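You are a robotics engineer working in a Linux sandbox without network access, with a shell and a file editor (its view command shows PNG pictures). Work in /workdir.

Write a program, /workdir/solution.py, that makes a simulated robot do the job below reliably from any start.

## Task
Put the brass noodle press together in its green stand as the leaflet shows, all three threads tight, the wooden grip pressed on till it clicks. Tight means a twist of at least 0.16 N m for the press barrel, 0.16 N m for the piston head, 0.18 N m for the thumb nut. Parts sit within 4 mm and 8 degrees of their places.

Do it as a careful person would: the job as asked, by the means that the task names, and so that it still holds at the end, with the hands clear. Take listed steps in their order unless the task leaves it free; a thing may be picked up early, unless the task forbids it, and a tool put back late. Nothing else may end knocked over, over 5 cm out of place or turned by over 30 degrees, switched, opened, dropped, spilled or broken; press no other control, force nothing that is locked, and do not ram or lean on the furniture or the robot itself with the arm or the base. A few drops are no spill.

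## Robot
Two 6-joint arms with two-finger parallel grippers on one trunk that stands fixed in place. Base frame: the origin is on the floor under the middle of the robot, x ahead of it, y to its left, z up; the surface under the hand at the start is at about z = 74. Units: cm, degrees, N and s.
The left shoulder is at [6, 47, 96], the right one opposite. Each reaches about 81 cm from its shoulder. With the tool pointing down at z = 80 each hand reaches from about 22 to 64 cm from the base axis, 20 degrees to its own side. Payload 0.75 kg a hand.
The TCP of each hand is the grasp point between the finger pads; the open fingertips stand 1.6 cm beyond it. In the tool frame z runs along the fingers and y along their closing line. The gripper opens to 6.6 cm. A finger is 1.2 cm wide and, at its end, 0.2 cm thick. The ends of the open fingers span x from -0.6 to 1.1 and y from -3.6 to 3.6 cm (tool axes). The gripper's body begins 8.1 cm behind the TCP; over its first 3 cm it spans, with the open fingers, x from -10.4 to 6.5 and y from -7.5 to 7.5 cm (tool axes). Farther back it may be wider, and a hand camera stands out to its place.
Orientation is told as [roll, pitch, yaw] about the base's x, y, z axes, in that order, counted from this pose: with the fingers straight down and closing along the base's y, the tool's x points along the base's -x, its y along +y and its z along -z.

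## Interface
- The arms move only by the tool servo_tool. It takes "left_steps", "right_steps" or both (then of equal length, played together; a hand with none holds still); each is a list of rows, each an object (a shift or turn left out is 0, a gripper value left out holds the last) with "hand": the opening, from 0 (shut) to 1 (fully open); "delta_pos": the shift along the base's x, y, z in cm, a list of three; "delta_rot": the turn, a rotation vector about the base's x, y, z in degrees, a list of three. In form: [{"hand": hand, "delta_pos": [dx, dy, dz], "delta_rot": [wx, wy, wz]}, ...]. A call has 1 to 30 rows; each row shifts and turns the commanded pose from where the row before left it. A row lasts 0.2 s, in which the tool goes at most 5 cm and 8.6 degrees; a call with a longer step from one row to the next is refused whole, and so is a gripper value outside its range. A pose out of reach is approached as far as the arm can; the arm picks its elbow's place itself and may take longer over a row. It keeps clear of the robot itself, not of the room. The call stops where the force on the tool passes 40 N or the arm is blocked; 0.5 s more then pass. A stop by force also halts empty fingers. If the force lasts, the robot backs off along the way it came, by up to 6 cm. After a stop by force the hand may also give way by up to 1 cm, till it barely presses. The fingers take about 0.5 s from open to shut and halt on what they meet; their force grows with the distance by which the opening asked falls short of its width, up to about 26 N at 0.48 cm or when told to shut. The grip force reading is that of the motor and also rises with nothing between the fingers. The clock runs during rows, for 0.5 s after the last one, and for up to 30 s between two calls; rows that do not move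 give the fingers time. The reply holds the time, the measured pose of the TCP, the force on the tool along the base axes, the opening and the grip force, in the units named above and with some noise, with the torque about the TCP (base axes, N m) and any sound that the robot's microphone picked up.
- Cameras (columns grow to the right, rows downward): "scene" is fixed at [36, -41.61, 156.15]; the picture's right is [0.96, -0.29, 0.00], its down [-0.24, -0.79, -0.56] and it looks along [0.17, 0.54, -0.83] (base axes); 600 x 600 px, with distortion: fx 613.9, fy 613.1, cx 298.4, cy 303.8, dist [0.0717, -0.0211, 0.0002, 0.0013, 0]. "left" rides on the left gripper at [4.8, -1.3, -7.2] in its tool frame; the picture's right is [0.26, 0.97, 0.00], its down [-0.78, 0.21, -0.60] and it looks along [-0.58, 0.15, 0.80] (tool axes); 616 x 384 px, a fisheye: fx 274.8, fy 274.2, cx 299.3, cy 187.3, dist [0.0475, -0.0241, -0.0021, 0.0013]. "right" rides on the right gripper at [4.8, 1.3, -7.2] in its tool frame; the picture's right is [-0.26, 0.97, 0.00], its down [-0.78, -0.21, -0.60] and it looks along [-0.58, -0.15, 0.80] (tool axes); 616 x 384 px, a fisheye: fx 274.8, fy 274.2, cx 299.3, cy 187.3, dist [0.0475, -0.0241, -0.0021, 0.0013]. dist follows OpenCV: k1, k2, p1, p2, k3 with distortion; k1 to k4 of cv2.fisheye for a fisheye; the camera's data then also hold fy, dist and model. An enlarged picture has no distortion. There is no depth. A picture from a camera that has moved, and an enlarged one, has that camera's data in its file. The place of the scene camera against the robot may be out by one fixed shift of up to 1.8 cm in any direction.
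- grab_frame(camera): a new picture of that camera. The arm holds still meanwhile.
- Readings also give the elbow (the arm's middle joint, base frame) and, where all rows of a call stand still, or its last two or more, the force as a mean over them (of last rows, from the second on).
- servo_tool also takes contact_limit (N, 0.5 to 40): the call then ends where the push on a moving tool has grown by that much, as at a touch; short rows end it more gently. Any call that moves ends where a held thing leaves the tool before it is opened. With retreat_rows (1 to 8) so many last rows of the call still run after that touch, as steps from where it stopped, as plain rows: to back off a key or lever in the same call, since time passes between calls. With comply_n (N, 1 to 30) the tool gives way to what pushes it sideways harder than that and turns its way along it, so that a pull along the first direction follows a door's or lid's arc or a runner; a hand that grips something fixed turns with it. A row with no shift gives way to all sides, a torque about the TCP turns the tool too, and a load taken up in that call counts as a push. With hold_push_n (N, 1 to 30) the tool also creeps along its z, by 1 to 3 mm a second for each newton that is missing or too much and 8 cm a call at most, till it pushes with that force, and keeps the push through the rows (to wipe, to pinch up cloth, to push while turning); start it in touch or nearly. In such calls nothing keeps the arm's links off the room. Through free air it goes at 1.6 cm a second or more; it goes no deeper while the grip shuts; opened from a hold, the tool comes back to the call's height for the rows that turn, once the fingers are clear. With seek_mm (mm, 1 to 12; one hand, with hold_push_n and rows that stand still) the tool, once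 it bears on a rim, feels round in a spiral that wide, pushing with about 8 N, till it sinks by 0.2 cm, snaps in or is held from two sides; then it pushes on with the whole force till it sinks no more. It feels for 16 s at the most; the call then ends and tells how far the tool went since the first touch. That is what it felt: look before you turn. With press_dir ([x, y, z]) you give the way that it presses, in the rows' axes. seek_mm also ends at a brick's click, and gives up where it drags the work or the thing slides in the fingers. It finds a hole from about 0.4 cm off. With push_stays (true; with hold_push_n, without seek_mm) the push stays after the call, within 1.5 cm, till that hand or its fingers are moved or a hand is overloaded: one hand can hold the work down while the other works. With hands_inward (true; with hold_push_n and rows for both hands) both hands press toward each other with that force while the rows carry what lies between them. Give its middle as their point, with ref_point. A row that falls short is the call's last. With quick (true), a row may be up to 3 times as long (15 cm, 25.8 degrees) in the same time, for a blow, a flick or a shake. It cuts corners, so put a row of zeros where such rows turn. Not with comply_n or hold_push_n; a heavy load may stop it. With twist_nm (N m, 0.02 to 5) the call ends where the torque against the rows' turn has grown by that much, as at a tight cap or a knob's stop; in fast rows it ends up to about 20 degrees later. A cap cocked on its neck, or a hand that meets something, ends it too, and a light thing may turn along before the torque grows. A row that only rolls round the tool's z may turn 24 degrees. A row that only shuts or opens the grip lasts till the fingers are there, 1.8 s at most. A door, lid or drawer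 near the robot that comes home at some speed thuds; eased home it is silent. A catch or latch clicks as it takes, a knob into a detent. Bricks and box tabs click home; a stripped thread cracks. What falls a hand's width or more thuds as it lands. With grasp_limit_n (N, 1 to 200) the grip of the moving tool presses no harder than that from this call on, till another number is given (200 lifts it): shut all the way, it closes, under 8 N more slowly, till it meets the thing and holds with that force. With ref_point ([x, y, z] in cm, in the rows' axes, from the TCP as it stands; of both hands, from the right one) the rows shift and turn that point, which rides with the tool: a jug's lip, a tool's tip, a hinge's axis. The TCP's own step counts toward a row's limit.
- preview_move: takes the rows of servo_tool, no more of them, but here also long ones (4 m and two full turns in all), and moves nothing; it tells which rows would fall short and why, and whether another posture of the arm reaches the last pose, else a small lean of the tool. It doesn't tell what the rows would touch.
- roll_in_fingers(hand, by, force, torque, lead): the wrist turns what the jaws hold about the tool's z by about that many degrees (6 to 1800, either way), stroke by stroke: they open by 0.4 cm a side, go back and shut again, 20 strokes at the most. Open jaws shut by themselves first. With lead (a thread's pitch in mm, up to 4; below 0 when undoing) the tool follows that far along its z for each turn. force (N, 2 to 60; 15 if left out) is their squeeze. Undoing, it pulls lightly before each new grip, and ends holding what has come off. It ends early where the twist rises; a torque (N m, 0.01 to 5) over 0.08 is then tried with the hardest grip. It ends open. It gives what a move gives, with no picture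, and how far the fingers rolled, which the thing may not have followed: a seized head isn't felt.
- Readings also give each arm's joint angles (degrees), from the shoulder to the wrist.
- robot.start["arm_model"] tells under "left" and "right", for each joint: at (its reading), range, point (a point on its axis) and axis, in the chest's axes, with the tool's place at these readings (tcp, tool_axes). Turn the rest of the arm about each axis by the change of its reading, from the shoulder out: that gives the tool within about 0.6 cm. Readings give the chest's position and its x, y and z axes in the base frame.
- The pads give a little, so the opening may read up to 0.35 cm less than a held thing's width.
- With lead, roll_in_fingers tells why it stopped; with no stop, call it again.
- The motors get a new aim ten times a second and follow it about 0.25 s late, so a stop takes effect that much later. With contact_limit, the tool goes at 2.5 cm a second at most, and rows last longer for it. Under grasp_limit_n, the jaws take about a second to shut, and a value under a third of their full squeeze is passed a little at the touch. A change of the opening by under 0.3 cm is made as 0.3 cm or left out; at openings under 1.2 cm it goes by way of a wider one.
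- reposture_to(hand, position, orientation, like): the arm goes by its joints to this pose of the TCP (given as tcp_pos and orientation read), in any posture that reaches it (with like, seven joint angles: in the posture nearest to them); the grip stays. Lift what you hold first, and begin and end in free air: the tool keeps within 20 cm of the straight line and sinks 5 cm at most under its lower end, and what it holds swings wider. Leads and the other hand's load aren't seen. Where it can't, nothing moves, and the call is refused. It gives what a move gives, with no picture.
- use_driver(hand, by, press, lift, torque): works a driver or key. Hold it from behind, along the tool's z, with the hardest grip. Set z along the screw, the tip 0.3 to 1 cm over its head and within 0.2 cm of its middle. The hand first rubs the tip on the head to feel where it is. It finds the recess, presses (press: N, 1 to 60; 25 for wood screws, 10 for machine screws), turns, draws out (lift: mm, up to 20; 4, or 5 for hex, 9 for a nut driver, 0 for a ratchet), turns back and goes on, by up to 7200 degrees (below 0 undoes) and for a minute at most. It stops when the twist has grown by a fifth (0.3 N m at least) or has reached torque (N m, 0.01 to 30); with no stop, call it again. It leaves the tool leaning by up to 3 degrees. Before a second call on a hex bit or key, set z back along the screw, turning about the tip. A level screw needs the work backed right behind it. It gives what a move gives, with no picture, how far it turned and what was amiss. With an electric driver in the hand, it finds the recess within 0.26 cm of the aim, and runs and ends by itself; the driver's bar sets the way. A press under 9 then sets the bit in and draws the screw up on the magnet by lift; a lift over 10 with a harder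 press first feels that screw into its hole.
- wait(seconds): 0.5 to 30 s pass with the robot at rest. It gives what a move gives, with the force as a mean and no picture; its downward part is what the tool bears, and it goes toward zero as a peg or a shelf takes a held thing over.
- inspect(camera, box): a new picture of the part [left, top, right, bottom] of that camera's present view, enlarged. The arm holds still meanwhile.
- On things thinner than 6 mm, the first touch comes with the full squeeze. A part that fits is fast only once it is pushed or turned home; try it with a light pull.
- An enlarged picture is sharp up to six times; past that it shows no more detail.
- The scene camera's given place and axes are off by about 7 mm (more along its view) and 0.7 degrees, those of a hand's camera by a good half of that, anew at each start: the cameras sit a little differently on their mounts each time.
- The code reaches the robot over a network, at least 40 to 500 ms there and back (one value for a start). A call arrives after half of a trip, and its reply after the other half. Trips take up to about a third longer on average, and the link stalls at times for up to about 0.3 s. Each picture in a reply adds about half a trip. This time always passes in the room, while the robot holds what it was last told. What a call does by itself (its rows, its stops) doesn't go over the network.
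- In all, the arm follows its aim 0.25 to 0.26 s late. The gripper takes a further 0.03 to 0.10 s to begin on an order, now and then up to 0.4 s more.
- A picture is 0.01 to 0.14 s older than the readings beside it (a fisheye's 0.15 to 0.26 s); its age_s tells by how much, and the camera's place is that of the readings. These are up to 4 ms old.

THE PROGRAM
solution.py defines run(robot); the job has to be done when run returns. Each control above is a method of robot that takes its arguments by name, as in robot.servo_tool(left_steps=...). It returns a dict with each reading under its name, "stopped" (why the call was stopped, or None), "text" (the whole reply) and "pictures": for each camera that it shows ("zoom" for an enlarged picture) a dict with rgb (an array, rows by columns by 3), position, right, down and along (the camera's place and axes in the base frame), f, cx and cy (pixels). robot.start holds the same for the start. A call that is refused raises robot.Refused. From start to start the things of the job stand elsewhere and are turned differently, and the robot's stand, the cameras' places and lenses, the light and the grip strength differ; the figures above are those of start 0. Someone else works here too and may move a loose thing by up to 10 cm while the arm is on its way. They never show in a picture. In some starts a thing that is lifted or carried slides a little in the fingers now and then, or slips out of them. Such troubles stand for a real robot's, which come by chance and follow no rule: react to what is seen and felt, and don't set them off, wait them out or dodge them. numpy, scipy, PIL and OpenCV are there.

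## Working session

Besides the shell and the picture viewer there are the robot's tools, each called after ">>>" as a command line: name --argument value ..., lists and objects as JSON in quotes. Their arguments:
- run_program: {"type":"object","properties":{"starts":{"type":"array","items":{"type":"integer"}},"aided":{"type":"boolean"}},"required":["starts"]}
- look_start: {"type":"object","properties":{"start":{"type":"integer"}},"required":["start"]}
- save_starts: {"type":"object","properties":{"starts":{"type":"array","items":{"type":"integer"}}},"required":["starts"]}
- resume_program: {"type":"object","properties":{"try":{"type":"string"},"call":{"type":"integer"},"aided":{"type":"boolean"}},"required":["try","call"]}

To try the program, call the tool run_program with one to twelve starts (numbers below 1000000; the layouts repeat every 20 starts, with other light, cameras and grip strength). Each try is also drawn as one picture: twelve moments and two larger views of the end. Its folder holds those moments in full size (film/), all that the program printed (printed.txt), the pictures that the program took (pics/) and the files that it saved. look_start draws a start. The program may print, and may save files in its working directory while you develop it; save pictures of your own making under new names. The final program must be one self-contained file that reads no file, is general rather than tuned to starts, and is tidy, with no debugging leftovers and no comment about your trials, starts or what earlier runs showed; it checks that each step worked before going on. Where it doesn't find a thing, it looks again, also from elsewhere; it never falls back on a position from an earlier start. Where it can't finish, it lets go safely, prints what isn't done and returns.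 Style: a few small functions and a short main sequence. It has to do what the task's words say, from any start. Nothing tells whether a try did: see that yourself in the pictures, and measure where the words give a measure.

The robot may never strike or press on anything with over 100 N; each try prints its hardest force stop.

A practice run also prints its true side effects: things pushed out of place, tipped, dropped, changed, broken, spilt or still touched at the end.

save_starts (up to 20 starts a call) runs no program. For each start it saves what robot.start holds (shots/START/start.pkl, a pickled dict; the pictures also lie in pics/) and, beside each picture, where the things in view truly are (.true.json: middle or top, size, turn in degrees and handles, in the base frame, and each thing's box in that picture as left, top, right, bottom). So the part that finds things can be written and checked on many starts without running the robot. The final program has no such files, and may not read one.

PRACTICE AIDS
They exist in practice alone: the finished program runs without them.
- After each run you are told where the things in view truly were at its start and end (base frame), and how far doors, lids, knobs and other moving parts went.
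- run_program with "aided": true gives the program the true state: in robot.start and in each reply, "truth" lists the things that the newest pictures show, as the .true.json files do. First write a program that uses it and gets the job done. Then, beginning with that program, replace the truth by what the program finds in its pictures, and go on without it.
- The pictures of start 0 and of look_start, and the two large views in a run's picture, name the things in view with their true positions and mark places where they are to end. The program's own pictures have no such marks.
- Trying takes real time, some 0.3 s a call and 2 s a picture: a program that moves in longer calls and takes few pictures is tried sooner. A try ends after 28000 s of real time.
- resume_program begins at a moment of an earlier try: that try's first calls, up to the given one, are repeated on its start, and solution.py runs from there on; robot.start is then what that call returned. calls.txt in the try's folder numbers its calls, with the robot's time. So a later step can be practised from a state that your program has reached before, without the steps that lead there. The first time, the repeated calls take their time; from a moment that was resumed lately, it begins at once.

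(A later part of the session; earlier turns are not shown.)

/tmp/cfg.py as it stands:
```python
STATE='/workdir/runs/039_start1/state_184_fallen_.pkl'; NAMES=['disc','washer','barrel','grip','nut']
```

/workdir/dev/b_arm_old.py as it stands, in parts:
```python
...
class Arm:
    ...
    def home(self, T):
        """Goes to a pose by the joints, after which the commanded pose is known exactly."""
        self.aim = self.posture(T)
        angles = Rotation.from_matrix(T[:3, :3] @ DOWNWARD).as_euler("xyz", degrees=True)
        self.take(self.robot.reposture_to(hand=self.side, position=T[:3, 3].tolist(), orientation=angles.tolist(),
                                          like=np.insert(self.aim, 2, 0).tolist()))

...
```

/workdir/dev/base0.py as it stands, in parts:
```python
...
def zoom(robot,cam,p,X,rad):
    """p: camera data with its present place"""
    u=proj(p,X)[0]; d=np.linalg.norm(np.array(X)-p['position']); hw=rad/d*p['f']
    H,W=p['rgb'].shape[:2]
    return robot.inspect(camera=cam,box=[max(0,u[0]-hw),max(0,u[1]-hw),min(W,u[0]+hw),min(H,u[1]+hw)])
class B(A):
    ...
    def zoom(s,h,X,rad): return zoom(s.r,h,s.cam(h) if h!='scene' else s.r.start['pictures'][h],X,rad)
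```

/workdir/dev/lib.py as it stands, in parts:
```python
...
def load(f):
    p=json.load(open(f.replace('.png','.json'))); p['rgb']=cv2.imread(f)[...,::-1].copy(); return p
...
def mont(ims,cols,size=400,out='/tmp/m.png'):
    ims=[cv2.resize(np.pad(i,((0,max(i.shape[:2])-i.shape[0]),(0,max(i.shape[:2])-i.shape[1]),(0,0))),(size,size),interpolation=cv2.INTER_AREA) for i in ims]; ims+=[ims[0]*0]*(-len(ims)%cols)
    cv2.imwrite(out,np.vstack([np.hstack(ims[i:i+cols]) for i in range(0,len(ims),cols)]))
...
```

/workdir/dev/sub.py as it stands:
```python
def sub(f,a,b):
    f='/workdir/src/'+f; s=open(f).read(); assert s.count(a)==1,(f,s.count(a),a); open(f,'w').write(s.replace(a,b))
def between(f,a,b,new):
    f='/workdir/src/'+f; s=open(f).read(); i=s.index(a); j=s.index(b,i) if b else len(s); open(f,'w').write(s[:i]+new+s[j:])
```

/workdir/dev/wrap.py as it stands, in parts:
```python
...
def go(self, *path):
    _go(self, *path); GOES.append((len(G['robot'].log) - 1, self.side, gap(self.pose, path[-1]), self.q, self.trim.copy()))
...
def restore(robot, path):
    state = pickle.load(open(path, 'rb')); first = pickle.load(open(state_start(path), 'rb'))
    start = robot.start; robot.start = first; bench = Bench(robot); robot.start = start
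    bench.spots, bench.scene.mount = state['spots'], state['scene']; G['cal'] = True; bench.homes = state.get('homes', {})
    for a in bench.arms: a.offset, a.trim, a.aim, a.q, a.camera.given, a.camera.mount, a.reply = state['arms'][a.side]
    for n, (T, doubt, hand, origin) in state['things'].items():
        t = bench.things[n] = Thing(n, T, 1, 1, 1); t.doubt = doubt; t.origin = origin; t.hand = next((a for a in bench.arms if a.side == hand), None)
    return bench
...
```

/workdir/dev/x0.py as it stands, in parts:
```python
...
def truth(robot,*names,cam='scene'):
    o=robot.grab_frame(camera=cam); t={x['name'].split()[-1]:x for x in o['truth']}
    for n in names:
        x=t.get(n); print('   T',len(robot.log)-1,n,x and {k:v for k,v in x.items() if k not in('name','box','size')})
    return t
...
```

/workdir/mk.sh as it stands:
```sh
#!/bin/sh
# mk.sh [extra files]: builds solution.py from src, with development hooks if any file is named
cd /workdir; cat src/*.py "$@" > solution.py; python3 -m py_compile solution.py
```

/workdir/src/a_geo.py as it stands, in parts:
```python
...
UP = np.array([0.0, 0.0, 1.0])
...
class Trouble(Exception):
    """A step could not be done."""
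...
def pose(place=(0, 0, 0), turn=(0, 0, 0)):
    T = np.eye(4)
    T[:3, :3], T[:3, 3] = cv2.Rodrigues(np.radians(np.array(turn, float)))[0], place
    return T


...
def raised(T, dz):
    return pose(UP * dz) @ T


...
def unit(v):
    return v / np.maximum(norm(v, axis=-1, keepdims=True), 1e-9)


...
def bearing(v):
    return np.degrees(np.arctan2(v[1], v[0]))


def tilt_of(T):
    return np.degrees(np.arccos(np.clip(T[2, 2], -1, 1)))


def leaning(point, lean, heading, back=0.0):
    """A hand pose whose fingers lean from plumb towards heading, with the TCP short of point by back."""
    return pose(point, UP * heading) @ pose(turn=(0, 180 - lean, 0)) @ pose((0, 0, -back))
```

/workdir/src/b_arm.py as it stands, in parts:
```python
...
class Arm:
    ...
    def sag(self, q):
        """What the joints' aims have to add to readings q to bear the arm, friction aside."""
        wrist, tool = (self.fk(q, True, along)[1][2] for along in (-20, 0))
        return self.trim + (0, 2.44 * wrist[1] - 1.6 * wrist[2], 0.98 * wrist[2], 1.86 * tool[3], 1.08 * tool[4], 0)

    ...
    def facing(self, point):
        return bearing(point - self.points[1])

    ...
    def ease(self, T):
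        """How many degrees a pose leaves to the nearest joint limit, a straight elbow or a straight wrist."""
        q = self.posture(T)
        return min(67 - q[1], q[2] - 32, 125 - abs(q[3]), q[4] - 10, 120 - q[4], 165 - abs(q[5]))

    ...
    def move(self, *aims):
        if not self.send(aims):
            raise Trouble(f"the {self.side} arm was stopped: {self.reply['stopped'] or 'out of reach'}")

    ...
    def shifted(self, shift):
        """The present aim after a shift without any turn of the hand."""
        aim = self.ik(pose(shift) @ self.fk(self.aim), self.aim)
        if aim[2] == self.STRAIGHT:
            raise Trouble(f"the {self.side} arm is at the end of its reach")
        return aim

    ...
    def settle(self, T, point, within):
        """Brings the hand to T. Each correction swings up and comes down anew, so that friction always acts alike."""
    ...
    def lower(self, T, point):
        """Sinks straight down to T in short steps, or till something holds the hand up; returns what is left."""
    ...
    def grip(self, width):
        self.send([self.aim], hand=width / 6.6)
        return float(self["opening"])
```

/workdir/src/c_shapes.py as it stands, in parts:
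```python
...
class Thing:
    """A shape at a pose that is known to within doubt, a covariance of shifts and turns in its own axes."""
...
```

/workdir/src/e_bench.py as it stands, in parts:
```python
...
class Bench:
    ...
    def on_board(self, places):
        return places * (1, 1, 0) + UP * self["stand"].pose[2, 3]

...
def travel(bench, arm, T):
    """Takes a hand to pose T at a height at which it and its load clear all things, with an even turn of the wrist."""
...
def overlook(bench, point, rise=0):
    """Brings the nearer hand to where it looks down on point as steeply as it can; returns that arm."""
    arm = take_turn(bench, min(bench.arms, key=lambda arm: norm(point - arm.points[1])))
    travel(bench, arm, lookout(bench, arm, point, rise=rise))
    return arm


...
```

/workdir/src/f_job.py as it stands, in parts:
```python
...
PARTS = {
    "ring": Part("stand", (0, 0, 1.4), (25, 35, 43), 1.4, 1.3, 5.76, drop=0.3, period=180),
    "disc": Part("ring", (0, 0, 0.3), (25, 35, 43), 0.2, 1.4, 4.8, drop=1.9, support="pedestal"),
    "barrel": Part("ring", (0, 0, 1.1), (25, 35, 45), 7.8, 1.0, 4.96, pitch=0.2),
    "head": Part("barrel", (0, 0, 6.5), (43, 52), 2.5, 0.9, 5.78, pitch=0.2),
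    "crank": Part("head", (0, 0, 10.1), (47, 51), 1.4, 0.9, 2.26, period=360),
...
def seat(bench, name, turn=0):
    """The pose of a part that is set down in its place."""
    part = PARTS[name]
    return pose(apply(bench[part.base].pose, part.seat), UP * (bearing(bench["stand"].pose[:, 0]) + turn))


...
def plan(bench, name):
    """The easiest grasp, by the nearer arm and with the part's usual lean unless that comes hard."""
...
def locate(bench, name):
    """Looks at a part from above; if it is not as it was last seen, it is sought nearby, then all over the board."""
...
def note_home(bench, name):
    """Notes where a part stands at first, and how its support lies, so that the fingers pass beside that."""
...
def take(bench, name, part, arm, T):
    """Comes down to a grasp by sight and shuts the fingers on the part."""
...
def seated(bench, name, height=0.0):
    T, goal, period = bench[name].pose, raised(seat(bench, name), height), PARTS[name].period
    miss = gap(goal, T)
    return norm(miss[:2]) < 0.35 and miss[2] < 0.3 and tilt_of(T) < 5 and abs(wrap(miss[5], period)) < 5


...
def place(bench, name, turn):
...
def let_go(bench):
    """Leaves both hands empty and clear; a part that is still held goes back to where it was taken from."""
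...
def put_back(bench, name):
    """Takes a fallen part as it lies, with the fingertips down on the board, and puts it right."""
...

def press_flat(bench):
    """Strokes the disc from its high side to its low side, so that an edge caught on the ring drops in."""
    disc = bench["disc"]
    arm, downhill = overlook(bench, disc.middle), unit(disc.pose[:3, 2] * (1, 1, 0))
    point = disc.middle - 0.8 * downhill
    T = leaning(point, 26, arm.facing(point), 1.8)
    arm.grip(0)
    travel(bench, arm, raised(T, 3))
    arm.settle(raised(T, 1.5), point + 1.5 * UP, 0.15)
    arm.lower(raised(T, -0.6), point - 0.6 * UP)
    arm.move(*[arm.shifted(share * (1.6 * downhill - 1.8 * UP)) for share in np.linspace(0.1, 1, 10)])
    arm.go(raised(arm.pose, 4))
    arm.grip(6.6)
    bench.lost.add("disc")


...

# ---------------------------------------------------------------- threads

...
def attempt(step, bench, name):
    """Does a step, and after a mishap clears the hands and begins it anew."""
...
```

View /workdir/runs/040_start1/film.png

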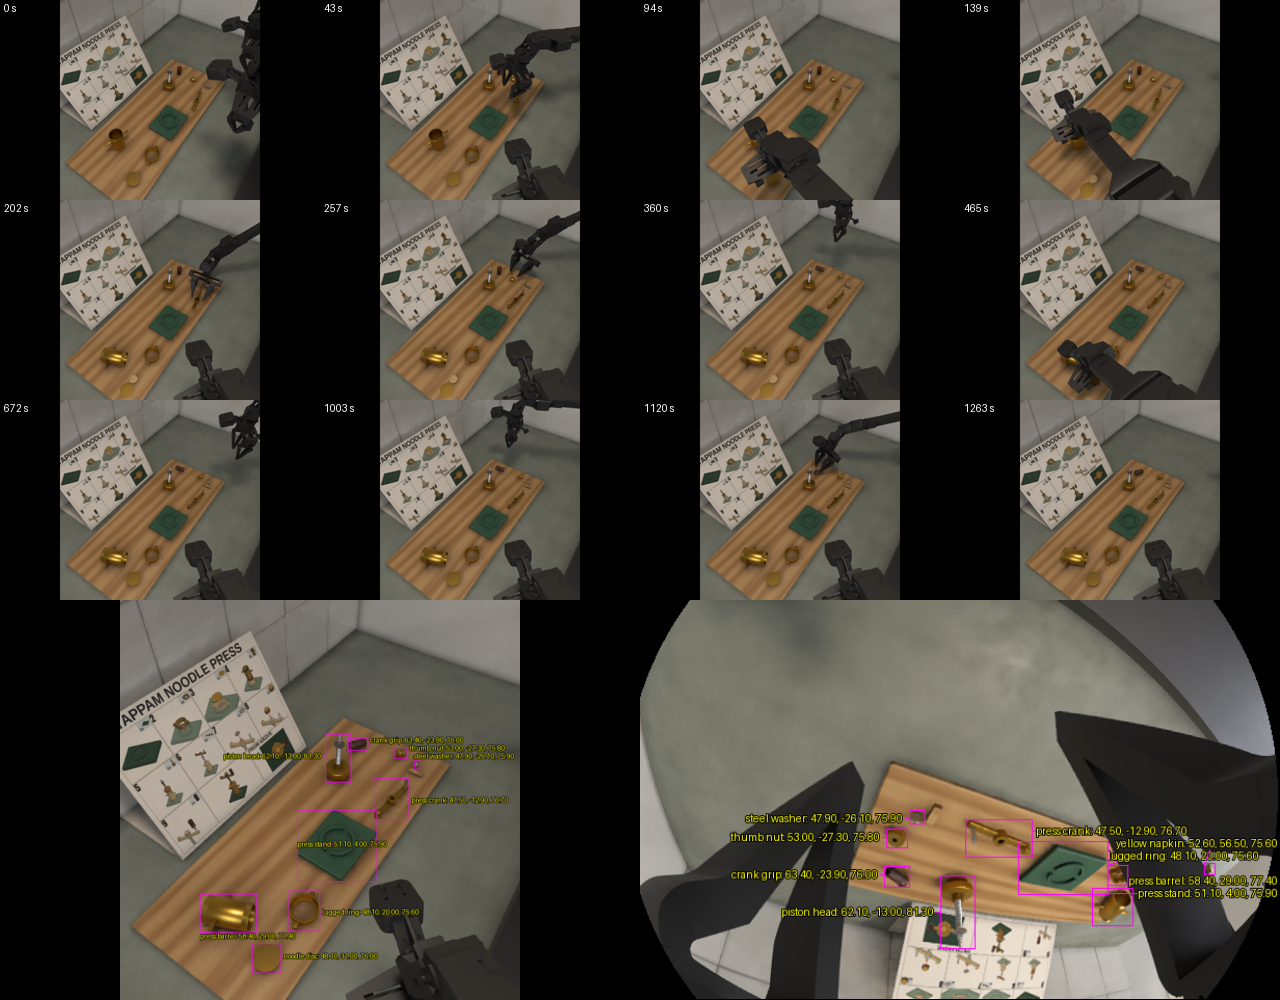

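```bash
cd /workdir; cat > /tmp/e1.py <<'EOF'
exec(open('/workdir/dev/sub.py').read())
between('f_job.py', 'def press_flat(', '# ---------------------------------------------------------------- threads', '''def press_flat(bench, name):
    """Strokes a flat part that leans on something towards its low side, so that the high edge drops."""
    thing = bench[name]
    arm, downhill = overlook(bench, thing.middle), unit(thing.pose[:3, 2] * (1, 1, 0))
    point = thing.middle + 0.25 * downhill
    T = next(T for lean in range(0, 50, 2) if arm.ease(T := leaning(point, lean, arm.facing(point), 1.8)) > 15 or lean > 40)
    arm.grip(0)
    travel(bench, arm, raised(T, 3))
    arm.settle(raised(T, 1.5), point + 1.5 * UP, 0.12)
    arm.lower(raised(T, -0.3), point - 0.3 * UP)
    arm.move(*[arm.shifted(share * (2.2 * downhill - 1.8 * UP)) for share in np.linspace(0.1, 1, 10)])
    arm.go(raised(arm.pose, 4))
    arm.grip(6.6)
    bench.lost.add(name)


def fit(bench, name):
    """Brings a part to its seat, unless it is there already; one that has fallen is first put right."""
    for _ in range(5):
        locate(bench, name)
        if name not in bench.homes:
            note_home(bench, name)
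        T, flat = bench[name].pose, PARTS[name].support
        if seated(bench, name):
            return
        height = T[2, 3] - bench.homes[name][2, 3]
        if flat and tilt_of(T) > 5 and height < 3:
            press_flat(bench, name)
        elif height < 3 and (tilt_of(T) > 10 or flat and height < -0.5):
            put_back(bench, name)
        else:
            arm, T, turn = plan(bench, name)
            take(bench, name, PARTS[name], arm, T)
            return place(bench, name, turn)
    raise Trouble(f"the {name} does not come to lie right")


''')
EOF
python3 /tmp/e1.py
cat > dev/z3.py <<'EOF'

def experiment(robot):
    bench = restore(robot, STATE); homes = pickle.load(open(STATE.rsplit('/', 1)[0] + '/shots.pkl', 'rb'))[1]
    for n, T in homes.items():
        bench.homes[n] = pose(bench.on_board(T[:3, 3]) + UP * dict(disc=1, washer=0.8).get(n, 0), UP * bearing(T[:, 0]))
    bench['barrel'].pose = homes['barrel']
    for name in NAMES:
        bench.lost.add(name)
        for _ in range(4):
            try:
                locate(bench, name); T = bench[name].pose
                if PARTS[name].support and tilt_of(T) > 5: press_flat(bench, name)
                elif tilt_of(T) > 10 or PARTS[name].support and T[2, 3] < bench.homes[name][2, 3] - 0.5: put_back(bench, name)
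                else:
                    print(name, 'is right', robot.truth.get(name)); break
            except Trouble as e:
                print(name, e); bench.lost.add(name); let_go(bench)
                if 'no hand' in str(e) or 'not to be seen' in str(e): break
    let_go(bench)
EOF
echo "STATE='/workdir/runs/039_start1/state_184_fallen_.pkl'; NAMES=['washer','barrel']" > /tmp/cfg.py; ./mk.sh dev/wrap.py /tmp/cfg.py dev/z3.py; ls runs/037_start4/*.pkl runs/037_start18/*.pkl runs/037_start8/*.pkl; sed -n 66,84p runs/037_start4/notes.txt | cut -c1-200;  sed -n 60,76p runs/037_start18/notes.txt | cut -c1-200; sed -n 286,300p runs/037_start8/notes.txt | cut -c1-200
```

```text
runs/037_start18/goes.pkl
runs/037_start18/log.pkl
runs/037_start18/looks.pkl
runs/037_start18/sends.pkl
runs/037_start18/start.pkl
runs/037_start18/state_107_survey_.pkl
runs/037_start18/state_128_survey_.pkl
runs/037_start18/state_42_survey_.pkl
runs/037_start18/state_74_fit_ring.pkl
runs/037_start4/goes.pkl
runs/037_start4/log.pkl
runs/037_start4/looks.pkl
runs/037_start4/sends.pkl
runs/037_start4/start.pkl
runs/037_start4/state_42_survey_.pkl
runs/037_start4/state_72_fit_ring.pkl
runs/037_start8/goes.pkl
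runs/037_start8/log.pkl
runs/037_start8/looks.pkl
runs/037_start8/sends.pkl
runs/037_start8/start.pkl
runs/037_start8/state_104_fit_disc.pkl
runs/037_start8/state_135_fit_barrel.pkl
runs/037_start8/state_280_tight_barrel.pkl
runs/037_start8/state_339_fit_head.pkl
runs/037_start8/state_42_survey_.pkl
runs/037_start8/state_488_tight_head.pkl
runs/037_start8/state_497_survey_.pkl
runs/037_start8/state_516_survey_.pkl
runs/037_start8/state_72_fit_ring.pkl
    grip left calls 88-88 0 -> 4.64 TRUE [48.1, 31.0, 76.0] yaw -90.0 tilt 0
place ['', 'disc', 135] call 88 t=168.6
set_down ['', 'disc', 135] call 89 t=173.9
  look 90 left disc held True m=0.70 moved [ 0.11 -0.09  0.02 -0.06  0.26  0.01] sd [0.01 0.02 0.02] ERR [-0.01 -0.02  0.04  0.    0.19  0.  ]
  look 91 left ring  True m=0.59 moved [-0.03 -0.02 -0.02  0.16  0.21 -0.02] sd [0.01 0.01 0.01] ERR [ 0.02 -0.06  0.05 -0.15  0.19  0.  ]
    settle left calls 92-95 miss [ 0.09 -0.02 -0.08] rot [0.27 0.02 0.51]
  look 96 left disc held True m=0.74 moved [-0.01 -0.01 -0.08  0.03  0.01 -0.05] sd [0.01 0.02 0.01] ERR [ 0.02 -0.05  0.05  0.    0.41  0.  ]
  look 97 left ring  True m=0.62 moved [ 0.01  0.02 -0.04  0.12  0.22  0.07] sd [0.01 0.01 0.01] ERR [ 0.04 -0.05  0.01 -0.09  0.42  0.  ]
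    settle left calls 98-99 miss [-0.03 -0.02  0.04] rot [0.3  0.02 0.51]
    lower left calls 100-102 miss [-0.09 -0.08 -0.06] F [-0.1 -0.5  4.6]
  look 103 left disc held True m=0.82 moved [-0.02  0.01 -0.09  0.04 -0.01 -0.01] sd [0.01 0.02 0.02] ERR [-0.01 -0.05 -0.02  0.    0.52  0.  ]
   seated True
    grip left calls 104-104 6.3 -> 6.28 TRUE [51.2, 4.2, 77.3] yaw -50.0 tilt 17
  look 107 left disc  False m=0.26 moved [ 0.86  0.21  0.12 -0.99  2.66  0.02] sd [0.01 0.04 0.04] ERR [ 0.79  0.07 -0.47  0.    2.66 17.  ]
place TROUBLE the disc is not in its place call 107
fit TROUBLE the disc is not in its place call 107
let_go [''] call 107 t=None
    grip left calls 108-108 6.6 -> 6.59 TRUE [51.2, 4.2, 77.3] yaw -51.0 tilt 17
    grip left calls 110-110 6.6 -> 6.59 TRUE [51.2, 4.2, 77.3] yaw -51.0 tilt 17
    grip left calls 77-77 6.6 -> 6.6 TRUE [48.1, 31.0, 76.0] yaw -90.0 tilt 0
  look 79 left disc  True m=0.48 moved [ 0.07  0.02  0.04 -0.14  0.11 -0.  ] sd [0.   0.01 0.02] ERR [-0.03 -0.02 -0.01  0.    0.31  0.  ]
    settle left calls 80-82 miss [-0.02  0.04 -0.03] rot [0.06 0.26 0.43]
  look 83 left disc  True m=0.48 moved [-0.02 -0.04  0.   -0.04  0.05 -0.  ] sd [0.   0.01 0.01] ERR [-0.05 -0.06 -0.01  0.    0.29  0.  ]
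    settle left calls 84-84 miss [ 0.08 -0.02  0.09] rot [0.07 0.17 0.57]
    lower left calls 85-88 miss [ 0.23 -0.09  0.19] F [-5.2  1.   4.6]
    grip left calls 89-89 0 -> 4.64 TRUE [48.0, 31.0, 76.0] yaw -90.0 tilt 1
place ['', 'disc', 135] call 89 t=169.4
   >> 90 servo_tool heard: thud | stopped in row 9 (left hand): the held thing left the tool; the commanded pose is now the measured one
place TROUBLE the left arm was stopped: stopped in row 9 (left hand): the held thing left the tool; the commanded pose is now the measured one call 90
fit TROUBLE the left arm was stopped: stopped in row 9 (left hand): the held thing left the tool; the commanded pose is now the measured one call 90
let_go [''] call 90 t=172.4
    grip left calls 91-91 0 -> 0.0 TRUE [48.0, 27.9, 75.6] yaw -123.0 tilt 14
    grip left calls 92-92 1.5 -> 1.5 TRUE [48.0, 27.9, 75.6] yaw -123.0 tilt 14
    grip left calls 94-94 6.6 -> 6.58 TRUE [48.0, 27.9, 75.6] yaw -123.0 tilt 14
    grip right calls 95-95 6.6 -> 6.6 TRUE [48.0, 27.9, 75.6] yaw -123.0 tilt 14
fit ['', 'disc'] call 95 t=181.4
  look 522 right crank  True m=0.68 moved [-0.06  0.04  0.02 -0.18 -0.14 -0.17] sd [0.02 0.01 0.01] ERR [-0.07  0.06  0.15 -0.06  0.49  0.  ]
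    settle right calls 523-525 miss [-0.01  0.04 -0.03] rot [ 0.15  0.   -0.27]
  look 526 right crank  True m=0.71 moved [ 0.01  0.03  0.    0.    0.12 -0.03] sd [0.01 0.   0.01] ERR [-0.05  0.09  0.16 -0.09  0.47  0.  ]
    settle right calls 527-526 miss [ 0.06  0.05 -0.03] rot [ 0.14 -0.04 -0.31]
    lower right calls 527-530 miss [ 0.01  0.07 -0.06] F [-7.7 -3.7  6. ]
    grip right calls 531-531 0 -> 2.21 TRUE [47.2, -13.2, 76.7] yaw -78.0 tilt 0
place ['', 'crank', 0] call 531 t=1162.3
   >> 532 servo_tool stopped in row 5 (right hand): the held thing left the tool; the commanded pose is now the measured one
place TROUBLE the right arm was stopped: stopped in row 5 (right hand): the held thing left the tool; the commanded pose is now the measured one call 532
fit TROUBLE the right arm was stopped: stopped in row 5 (right hand): the held thing left the tool; the commanded pose is now the measured one call 532
let_go [''] call 532 t=1164.3
    grip right calls 533-533 0 -> 0.0 TRUE [50.5, -12.1, 76.0] yaw -76.0 tilt 90
    grip left calls 534-534 6.6 -> 6.61 TRUE [50.5, -12.1, 76.0] yaw -76.0 tilt 90
    grip right calls 535-535 1.5 -> 1.51 TRUE [50.5, -12.1, 76.0] yaw -76.0 tilt 90
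    grip right calls 537-537 6.6 -> 6.61 TRUE [50.5, -12.1, 76.0] yaw -76.0 tilt 90
```

>>> resume_program --try "039_start1" --call 184 --aided true

```text
start 1: the program ran to its end; ended at 783 s after 162 calls; force stops 0; side effects: none; picture: runs/041_start1/film.png
truly, at the start (base frame, cm): lugged ring middle [48.1, 20.0, 75.6], turned -80.0 degrees; noodle disc middle [48.1, 31.0, 76.0], turned -90.0 degrees; press crank middle [47.1, -13.2, 76.7], turned -78.0 degrees; steel washer middle [47.1, -24.0, 75.8], turned -90.0 degrees; press barrel middle [61.1, 24.0, 79.1], turned -105.0 degrees; piston head middle [62.1, -13.0, 81.3], turned -90.0 degrees; thumb nut middle [55.1, -24.0, 75.8], turned -90.0 degrees; crank grip middle [63.1, -24.0, 77.1], turned -90.0 degrees; press stand middle [51.1, 4.0, 75.9], turned -90.0 degrees; press board middle [57.1, 4.0, 74.9], turned -90.0 degrees
truly, at the end (base frame, cm): lugged ring middle [48.1, 20.0, 75.6], turned -80.0 degrees; noodle disc middle [47.8, 34.8, 75.0], turned -90.0 degrees; press crank middle [47.5, -12.9, 76.7], turned -97.0 degrees; steel washer middle [48.0, -25.0, 75.6], turned -115.0 degrees; press barrel middle [61.1, 23.9, 79.1], turned 41.0 degrees; piston head middle [62.1, -13.0, 81.3], turned -90.0 degrees; thumb nut middle [53.0, -27.3, 75.8], turned 53.0 degrees; crank grip middle [64.3, -26.4, 76.0], turned -82.0 degrees; yellow napkin middle [52.6, 56.5, 75.6], its own corners [[56.7, 60.0, 74.1], [61.0, 49.7, 75.0], [53.3, 43.6, 74.1], [39.4, 67.2, 74.1]], 34% lying open; press stand middle [51.1, 4.0, 75.9], turned -90.0 degrees
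barrel is right {'name': 'press barrel', 'centre': [61.1, 23.9, 79.1], 'size': [9.8, 5.0, 8.5], 'yaw': 41.0, 'tilt': 0, 'foot_top_z': [74.9, 83.4]}
calls 163 real 452
```

```bash
cd /workdir; cut -c1-220 runs/041_start1/notes.txt | head -150; python3 dev/show.py 041 0 110 4 380
```

```text
locate ['', 'washer'] call 0 t=362.4
search_round ['', 'washer'] call 0 t=362.4
   search True [ 47.21 -24.93  75.95] tilt 40 dir -91 TRUE [47.5, -24.8, 75.7] yaw -89.0 tilt 40
  look 7 right washer  True m=0.69 moved [ 0.   -0.09  0.05  0.01  0.04  0.65] sd [0.03 0.04 0.08] ERR [ 0.06 -0.08  0.38  0.   40.05 40.  ]
press_flat ['', 'washer'] call 7 t=None
    grip right calls 9-9 0 -> 0.0 TRUE [47.5, -24.8, 75.7] yaw -89.0 tilt 40
    settle right calls 11-13 miss [-0.06 -0.06  0.07] rot [-0.23  0.03 -0.49]
    lower right calls 14-17 miss [0.04 0.1  0.04] F [0.  0.7 4. ]
    grip right calls 20-20 6.6 -> 6.57 TRUE [47.5, -24.8, 75.7] yaw -90.0 tilt 39
locate ['', 'washer'] call 20 t=408.9
search_round ['', 'washer'] call 20 t=408.9
   search True [ 47.25 -24.93  75.95] tilt 40 dir -91 TRUE [47.5, -24.8, 75.7] yaw -90.0 tilt 39
  look 27 right washer  True m=0.69 moved [ 0.   -0.12  0.02  0.03  0.04  0.68] sd [0.03 0.04 0.08] ERR [ 0.1  -0.11  0.36  0.   39.53 39.  ]
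press_flat ['', 'washer'] call 27 t=None
    grip right calls 29-29 0 -> 0.0 TRUE [47.5, -24.8, 75.7] yaw -90.0 tilt 39
    settle right calls 31-33 miss [ 0.09 -0.05 -0.02] rot [-0.13  0.08 -0.43]
    lower right calls 34-37 miss [0.   0.02 0.03] F [2.  0.7 3.7]
    grip right calls 40-40 6.6 -> 6.57 TRUE [47.6, -24.8, 75.7] yaw -92.0 tilt 39
locate ['', 'washer'] call 40 t=455.3
search_round ['', 'washer'] call 40 t=455.3
   search True [ 47.26 -24.92  75.91] tilt 39 dir -91 TRUE [47.6, -24.8, 75.7] yaw -92.0 tilt 39
  look 47 right washer  True m=0.69 moved [ 0.03 -0.13  0.02  0.02  0.04  0.65] sd [0.03 0.04 0.08] ERR [ 0.03 -0.11  0.32  0.   39.1  39.  ]
press_flat ['', 'washer'] call 47 t=None
    grip right calls 49-49 0 -> 0.0 TRUE [47.6, -24.8, 75.7] yaw -92.0 tilt 39
    settle right calls 51-53 miss [-0.04  0.04 -0.09] rot [-0.02 -0.19 -0.59]
    lower right calls 54-56 miss [ 0.08  0.18 -0.05] F [-1.7 -0.1  3.5]
    grip right calls 59-59 6.6 -> 6.59 TRUE [47.8, -24.9, 75.7] yaw -105.0 tilt 37
locate ['', 'washer'] call 59 t=500.1
search_round ['', 'washer'] call 59 t=500.1
   search True [ 47.54 -25.    75.88] tilt 37 dir -92 TRUE [47.8, -24.9, 75.7] yaw -105.0 tilt 37
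  look 66 right washer  True m=0.71 moved [-0.04 -0.12  0.02  0.01  0.06  0.83] sd [0.03 0.04 0.08] ERR [ 0.04 -0.09  0.29  0.   37.05 37.  ]
press_flat ['', 'washer'] call 66 t=None
    grip right calls 68-68 0 -> 0.0 TRUE [47.8, -24.9, 75.7] yaw -105.0 tilt 37
    settle right calls 70-72 miss [ 0.01 -0.05 -0.02] rot [ 0.26 -0.05 -0.77]
    lower right calls 73-77 miss [-0.06  0.03  0.01] F [1.  1.5 4.7]
    grip right calls 80-80 6.6 -> 6.57 TRUE [48.0, -25.0, 75.6] yaw -115.0 tilt 35
locate ['', 'barrel'] call 80 t=547.7
search_round ['', 'barrel'] call 80 t=547.7
   search True [58.62 28.69 77.37] tilt 91 dir 22 TRUE [58.4, 29.0, 77.4] yaw -67.0 tilt 90
  look 88 left barrel  True m=0.47 moved [-0.02  0.01 -0.08  0.14 -0.35 -0.08] sd [0.01 0.02 0.  ] ERR [-0.09 -0.06  0.    0.   90.63 90.  ]
put_back ['', 'barrel'] call 88 t=None
take ['', 'barrel', '', 'left', ''] call 88 t=None
    grip left calls 89-89 6.6 -> 6.61 TRUE [58.4, 29.0, 77.4] yaw -67.0 tilt 90
  look 91 left barrel  True m=0.53 moved [-0.06 -0.01  0.05  0.   -0.01  0.04] sd [0.01 0.02 0.01] ERR [-0.16 -0.07  0.06  0.   90.61 90.  ]
    settle left calls 92-94 miss [ 0.01 -0.05 -0.02] rot [-0.22  0.61  0.3 ]
  look 95 left barrel  True m=0.52 moved [-0.13 -0.23 -0.02  0.02 -0.05  2.27] sd [0.01 0.02 0.02] ERR [-0.25 -0.05  0.04  0.   90.56 90.  ]
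    settle left calls 96-99 miss [ 0.    0.05 -0.06] rot [-0.22  0.61  0.41]
    lower left calls 100-103 miss [ 0.18 -0.02  0.18] F [-16.6   2.4   3.1]
    grip left calls 104-104 0 -> 4.97 TRUE [58.2, 28.9, 77.4] yaw -64.0 tilt 90
lay ['', '', ''] call 104 t=627.3
  look 108 left barrel held False m=0.17 moved [ 0.46  0.1   1.65 11.94 -1.51 -0.14] sd [0.02 0.04 0.01] ERR [-0.22  1.09  0.92  0.   12.74 44.  ]
    settle left calls 109-111 miss [-0.03  0.11 -0.1 ] rot [0.27 0.11 0.13]
    lower left calls 112-115 miss [-0.02  0.01 -0.03] F [-11.4   0.2   5.4]
    grip left calls 116-116 6.38 -> 6.39 TRUE [61.1, 24.3, 78.4] yaw -121.0 tilt 75
locate ['', 'barrel'] call 116 t=651.0
  look 119 left barrel  False m=0.12 moved [-2.71  1.27 -0.62  2.37 -4.4   0.06] sd [0.01 0.01 0.04] ERR [-1.04  1.58  1.07  0.    5.   90.  ]
search_round ['', 'barrel'] call 119 t=None
   search True [59.21 23.22 77.34] tilt 90 dir 135 TRUE [59.1, 23.5, 77.4] yaw -134.0 tilt 90
  look 126 left barrel  True m=0.44 moved [ 0.02 -0.   -0.05  0.06  0.06 -0.05] sd [0.01 0.02 0.01] ERR [-0.05 -0.04 -0.02  0.   90.07 90.  ]
put_back ['', 'barrel'] call 126 t=None
take ['', 'barrel', '', 'left', ''] call 126 t=None
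    grip left calls 127-127 6.6 -> 6.37 TRUE [59.1, 23.5, 77.4] yaw -134.0 tilt 90
  look 130 left barrel  True m=0.46 moved [ 0.01 -0.01  0.02  0.04  0.03  0.  ] sd [0.01 0.02 0.01] ERR [-0.03 -0.05  0.    0.   90.02 90.  ]
    settle left calls 131-134 miss [ 0.04  0.03 -0.01] rot [0.14 0.77 0.6 ]
  look 135 left barrel  True m=0.54 moved [ 0.03 -0.02  0.05 -0.06 -0.06 -0.08] sd [0.01 0.02 0.01] ERR [-0.   -0.07  0.04  0.   90.1  90.  ]
    settle left calls 136-138 miss [0.1  0.01 0.17] rot [0.07 0.7  0.8 ]
    lower left calls 139-142 miss [ 0.22 -0.07  0.25] F [-5.3  2.1  3.5]
    grip left calls 143-143 0 -> 4.9 TRUE [59.1, 23.5, 77.4] yaw -135.0 tilt 90
lay ['', '', ''] call 143 t=736.6
  look 146 left barrel held True m=0.50 moved [ 0.63 -0.64  0.44 -6.27 -4.96 -0.16] sd [0.01 0.03 0.01] ERR [-0.09  0.13  0.59  0.    7.72  8.  ]
    settle left calls 147-151 miss [-0.02  0.06 -0.13] rot [-0.12  0.38  0.3 ]
    lower left calls 152-155 miss [-0.27  0.35 -0.8 ] F [ 2.4 -1.2 -1.1]
    grip left calls 156-156 6.38 -> 6.37 TRUE [61.1, 23.9, 79.1] yaw 41.0 tilt 0
locate ['', 'barrel'] call 156 t=767.8
  look 158 left barrel  True m=0.59 moved [-0.07 -0.09 -0.14  0.27  0.8   0.  ] sd [0.01 0.01 0.01] ERR [-0.    0.01 -0.14  0.    0.85  0.  ]
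let_go [''] call 158 t=None
    grip left calls 159-159 6.6 -> 6.37 TRUE [61.1, 23.9, 79.1] yaw 41.0 tilt 0
    grip left calls 161-161 6.6 -> 6.37 TRUE [61.1, 23.9, 79.1] yaw 41.0 tilt 0
    grip right calls 162-162 6.6 -> 6.57 TRUE [61.1, 23.9, 79.1] yaw 41.0 tilt 0
```

View /tmp/m.png

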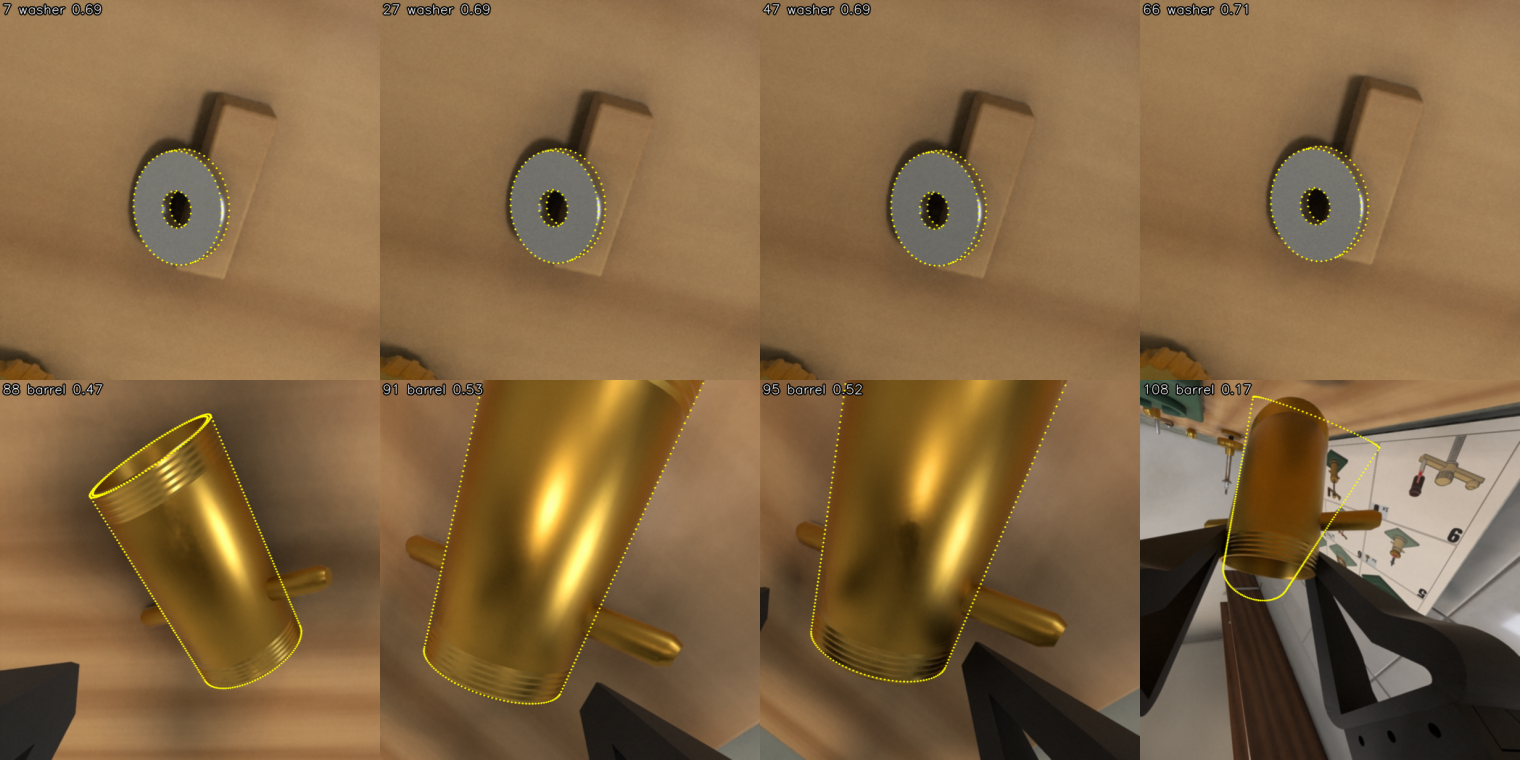

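```bash
cd /workdir; cat > /tmp/e1.py <<'EOF'
exec(open('/workdir/dev/sub.py').read())
between('f_job.py', '    arm.lower(raised(T, -0.3), point - 0.3 * UP)', '    arm.go(raised(arm.pose, 4))', '''    arm.lower(raised(T, -1.2), point - 1.2 * UP)
    arm.move(*[arm.shifted(1.8 * share * downhill - (0.6 + share) * UP) for share in np.linspace(0, 1, 10)])
''')
EOF
python3 /tmp/e1.py
cat > dev/z4.py <<'EOF'

def experiment(robot):
    bench = restore(robot, STATE); thing = bench[NAME]; home = thing.pose
    for a in bench.arms:
        a.reply = robot.start; a.take(robot.start); a.aim = a.q + a.sag(a.q)
    for n in list(PARTS)[:list(PARTS).index(NAME) + 1]:
        first = restore(robot, SURVEY)[n].pose
        bench.homes[n] = pose(bench.on_board(first[:3, 3]) + UP * dict(disc=1, washer=0.8).get(n, 0), UP * bearing(first[:, 0]))
    bench.things['pedestal'] = Thing('pedestal', raised(bench.homes['disc'], -1))
    if WHERE == 'seat': thing.pose = seat(bench, NAME)
    else: thing.pose = pose(bench.on_board(home[:3, 3]))
    bench.lost.add(NAME); let_go(bench)
    attempt(fit, bench, NAME)
    let_go(bench)
EOF
python3 - <<'EOF'
import pickle
for r,c in (('037_start4',111),('037_start18',95),('037_start8',537)):
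    L=pickle.load(open(f'/workdir/runs/{r}/log.pkl','rb'))
    for i in range(c-2,c+2): print(r,i,L[i][0],[k for k in L[i][2] if 'tcp' in k])
EOF
echo "STATE='/workdir/runs/037_start4/state_72_fit_ring.pkl'; SURVEY='/workdir/runs/037_start4/state_42_survey_.pkl'; NAME='disc'; WHERE='seat'" > /tmp/cfg.py; ./mk.sh dev/wrap.py /tmp/cfg.py dev/z4.py
```

```text
037_start4 109 servo_tool ['left_tcp_pos', 'right_tcp_pos']
037_start4 110 servo_tool ['left_tcp_pos', 'right_tcp_pos']
037_start4 111 servo_tool ['left_tcp_pos', 'right_tcp_pos']
037_start4 112 servo_tool ['left_tcp_pos', 'right_tcp_pos']
037_start18 93 servo_tool ['left_tcp_pos', 'right_tcp_pos']
037_start18 94 servo_tool ['left_tcp_pos', 'right_tcp_pos']
037_start18 95 servo_tool ['left_tcp_pos', 'right_tcp_pos']
037_start18 96 servo_tool ['left_tcp_pos', 'right_tcp_pos']
037_start8 535 servo_tool ['left_tcp_pos', 'right_tcp_pos']
037_start8 536 servo_tool ['left_tcp_pos', 'right_tcp_pos']
037_start8 537 servo_tool ['left_tcp_pos', 'right_tcp_pos']
037_start8 538 servo_tool ['left_tcp_pos', 'right_tcp_pos']
```

```bash
cd /workdir; python3 - <<'EOF'
s=open('dev/z4.py').read()
s=s.replace("        a.reply = robot.start; a.take(robot.start); a.aim = a.q + a.sag(a.q)\n","        a.take(robot.start); _, _, a.aim, _, a.trim = [s for s in pickle.load(open(STATE.rsplit('/', 1)[0] + '/sends.pkl', 'rb')) if s[0] <= CALL and s[1] == a.side][-1]\n")
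open('dev/z4.py','w').write(s)
EOF
echo "STATE='/workdir/runs/037_start4/state_72_fit_ring.pkl'; SURVEY='/workdir/runs/037_start4/state_42_survey_.pkl'; NAME='disc'; WHERE='seat'; CALL=111" > /tmp/cfg.py; ./mk.sh dev/wrap.py /tmp/cfg.py dev/z4.py
```

```text
(no output)
```

>>> resume_program --try "037_start4" --call 111 --aided true

```text
start 4: the program crashed; ended at 765 s after 187 calls; force stops 0; side effects: none; picture: runs/042_start4/film.png
truly, at the start (base frame, cm): lugged ring middle [48.1, 20.0, 75.6], turned -80.0 degrees; noodle disc middle [48.1, 31.0, 76.0], turned -90.0 degrees; press crank middle [47.1, -13.2, 76.7], turned -78.0 degrees; steel washer middle [47.1, -24.0, 75.8], turned -90.0 degrees; press barrel middle [61.1, 24.0, 79.1], turned -105.0 degrees; piston head middle [62.1, -13.0, 81.3], turned -90.0 degrees; thumb nut middle [55.1, -24.0, 75.8], turned -90.0 degrees; crank grip middle [63.1, -24.0, 77.1], turned -90.0 degrees; press stand middle [51.1, 4.0, 75.9], turned -90.0 degrees; press board middle [57.1, 4.0, 74.9], turned -90.0 degrees
truly, at the end (base frame, cm): lugged ring middle [51.0, 4.0, 77.0], turned -90.0 degrees; noodle disc middle [51.2, 4.2, 77.3], turned -51.0 degrees; press crank middle [47.1, -13.2, 76.7], turned -78.0 degrees; steel washer middle [47.1, -24.0, 75.8], turned -90.0 degrees; press barrel middle [61.1, 24.0, 79.1], turned -105.0 degrees; piston head middle [62.1, -13.0, 81.3], turned -90.0 degrees; thumb nut middle [55.1, -24.0, 75.8], turned -90.0 degrees; crank grip middle [63.1, -24.0, 77.1], turned -90.0 degrees; press board middle [57.1, 4.0, 74.9], turned -90.0 degrees; press stand middle [51.1, 4.0, 75.9], turned -90.0 degrees; noodle press leaflet middle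 [84.8, -1.0, 87.3], turned -90.0 degrees
the disc is not to be seen; trying again
the disc is not to be seen; trying again
the disc is not to be seen; trying again
the disc is not to be seen; trying again
calls 188 real 929
Traceback (most recent call last):
  File "solution.py", line 1338, in run
    try: (globals().get('experiment') or _run)(robot)
         ~~~~~~~~~~~~~~~~~~~~~~~~~~~~~~~~~~~~~^^^^^^^
  File "solution.py", line 1363, in experiment
    attempt(fit, bench, NAME)
    ~~~~~~~^^^^^^^^^^^^^^^^^^
  File "solution.py", line 1213, in attempt
    step(bench, name)
    ~~~~^^^^^^^^^^^^^
  File "solution.py", line 1279, in g
    try: out = f(*a, **k)
               ~^^^^^^^^^
  File "solution.py", line 1073, in fit
    locate(bench, name)
    ~~~~~~^^^^^^^^^^^^^
  File "solution.py", line 1279, in g
    try: out = f(*a, **k)
               ~^^^^^^^^^
  File "solution.py", line 881, in locate
    raise Trouble(f"the {name} is not to be seen")
<run_path>.Trouble: the disc is not to be seen
```

```bash
cd /workdir; cut -c1-220 runs/042_start4/notes.txt | head -40; ls runs/042_start4/pics | head; python3 - <<'EOF'
exec(open('/workdir/dev/lib.py').read())
fs=sorted(glob.glob('runs/042_start4/pics/*zoom.png'))[:3]
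print(fs); mont([cv2.imread(f) for f in fs],3,600)
EOF
```

```text
let_go [''] call 0 t=207.6
    grip left calls 1-1 6.6 -> 6.59 
    grip right calls 2-2 6.6 -> 6.59 
fit ['', 'disc'] call 2 t=210.0
locate ['', 'disc'] call 2 t=210.0
search_round ['', 'disc'] call 2 t=210.0
   search True [47.87  8.39 74.63] tilt 1 dir 44 TRUE [51.2, 4.2, 77.3] yaw -51.0 tilt 17
  look 10 left disc  False m=0.00 moved [-0.05 -0.46  0.02 -0.   -0.    0.  ] sd [1.62 1.62 0.82] ERR [-2.97  4.09 -1.52  0.    0.5  17.  ]
survey ['', '', False] call 10 t=None
   found disc None
survey ['', '', True] call 19 t=None
   found disc (array([78.44,  2.07, 75.62]), 3)
  look 39 left disc  False m=0.16 moved [-0.7  -1.52 -0.49  0.71  1.02  4.88] sd [0.16 0.16 0.08] ERR [26.56 -3.68 -2.08  0.   18.34 17.  ]
locate TROUBLE the disc is not to be seen call 39
fit TROUBLE the disc is not to be seen call 39
let_go [''] call 39 t=None
    grip left calls 41-41 6.6 -> 6.59 TRUE [51.2, 4.2, 77.3] yaw -51.0 tilt 17
    grip right calls 42-42 6.6 -> 6.59 TRUE [51.2, 4.2, 77.3] yaw -51.0 tilt 17
fit ['', 'disc'] call 42 t=326.1
locate ['', 'disc'] call 42 t=326.1
search_round ['', 'disc'] call 42 t=326.1
   search False [79.67 -1.78 75.36] tilt 31 dir -49 TRUE [51.2, 4.2, 77.3] yaw -51.0 tilt 17
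survey ['', '', False] call 47 t=None
   found disc None
survey ['', '', True] call 56 t=None
   found disc (array([78.52,  2.11, 75.61]), -7)
  look 76 left disc  False m=0.17 moved [-1.04 -1.43 -0.3   1.34  1.72  7.21] sd [0.17 0.14 0.08] ERR [26.3  -3.56 -1.89  0.   18.73 17.  ]
locate TROUBLE the disc is not to be seen call 76
fit TROUBLE the disc is not to be seen call 76
let_go [''] call 76 t=None
    grip left calls 78-78 6.6 -> 6.59 TRUE [51.2, 4.2, 77.3] yaw -51.0 tilt 17
    grip right calls 79-79 6.6 -> 6.59 TRUE [51.2, 4.2, 77.3] yaw -51.0 tilt 17
fit ['', 'disc'] call 79 t=436.9
locate ['', 'disc'] call 79 t=436.9
search_round ['', 'disc'] call 79 t=436.9
   search False [77.77  0.05 77.61] tilt 36 dir -65 TRUE [51.2, 4.2, 77.3] yaw -51.0 tilt 17
survey ['', '', False] call 84 t=None
   found disc None
survey ['', '', True] call 93 t=None
   found disc (array([78.48,  2.09, 75.61]), -6)
139_zoom.json
139_zoom.png
143_zoom.json
143_zoom.png
145_zoom.json
145_zoom.png
146_zoom.json
146_zoom.png
149_zoom.json
149_zoom.png
['runs/042_start4/pics/139_zoom.png', 'runs/042_start4/pics/143_zoom.png', 'runs/042_start4/pics/145_zoom.png']
```

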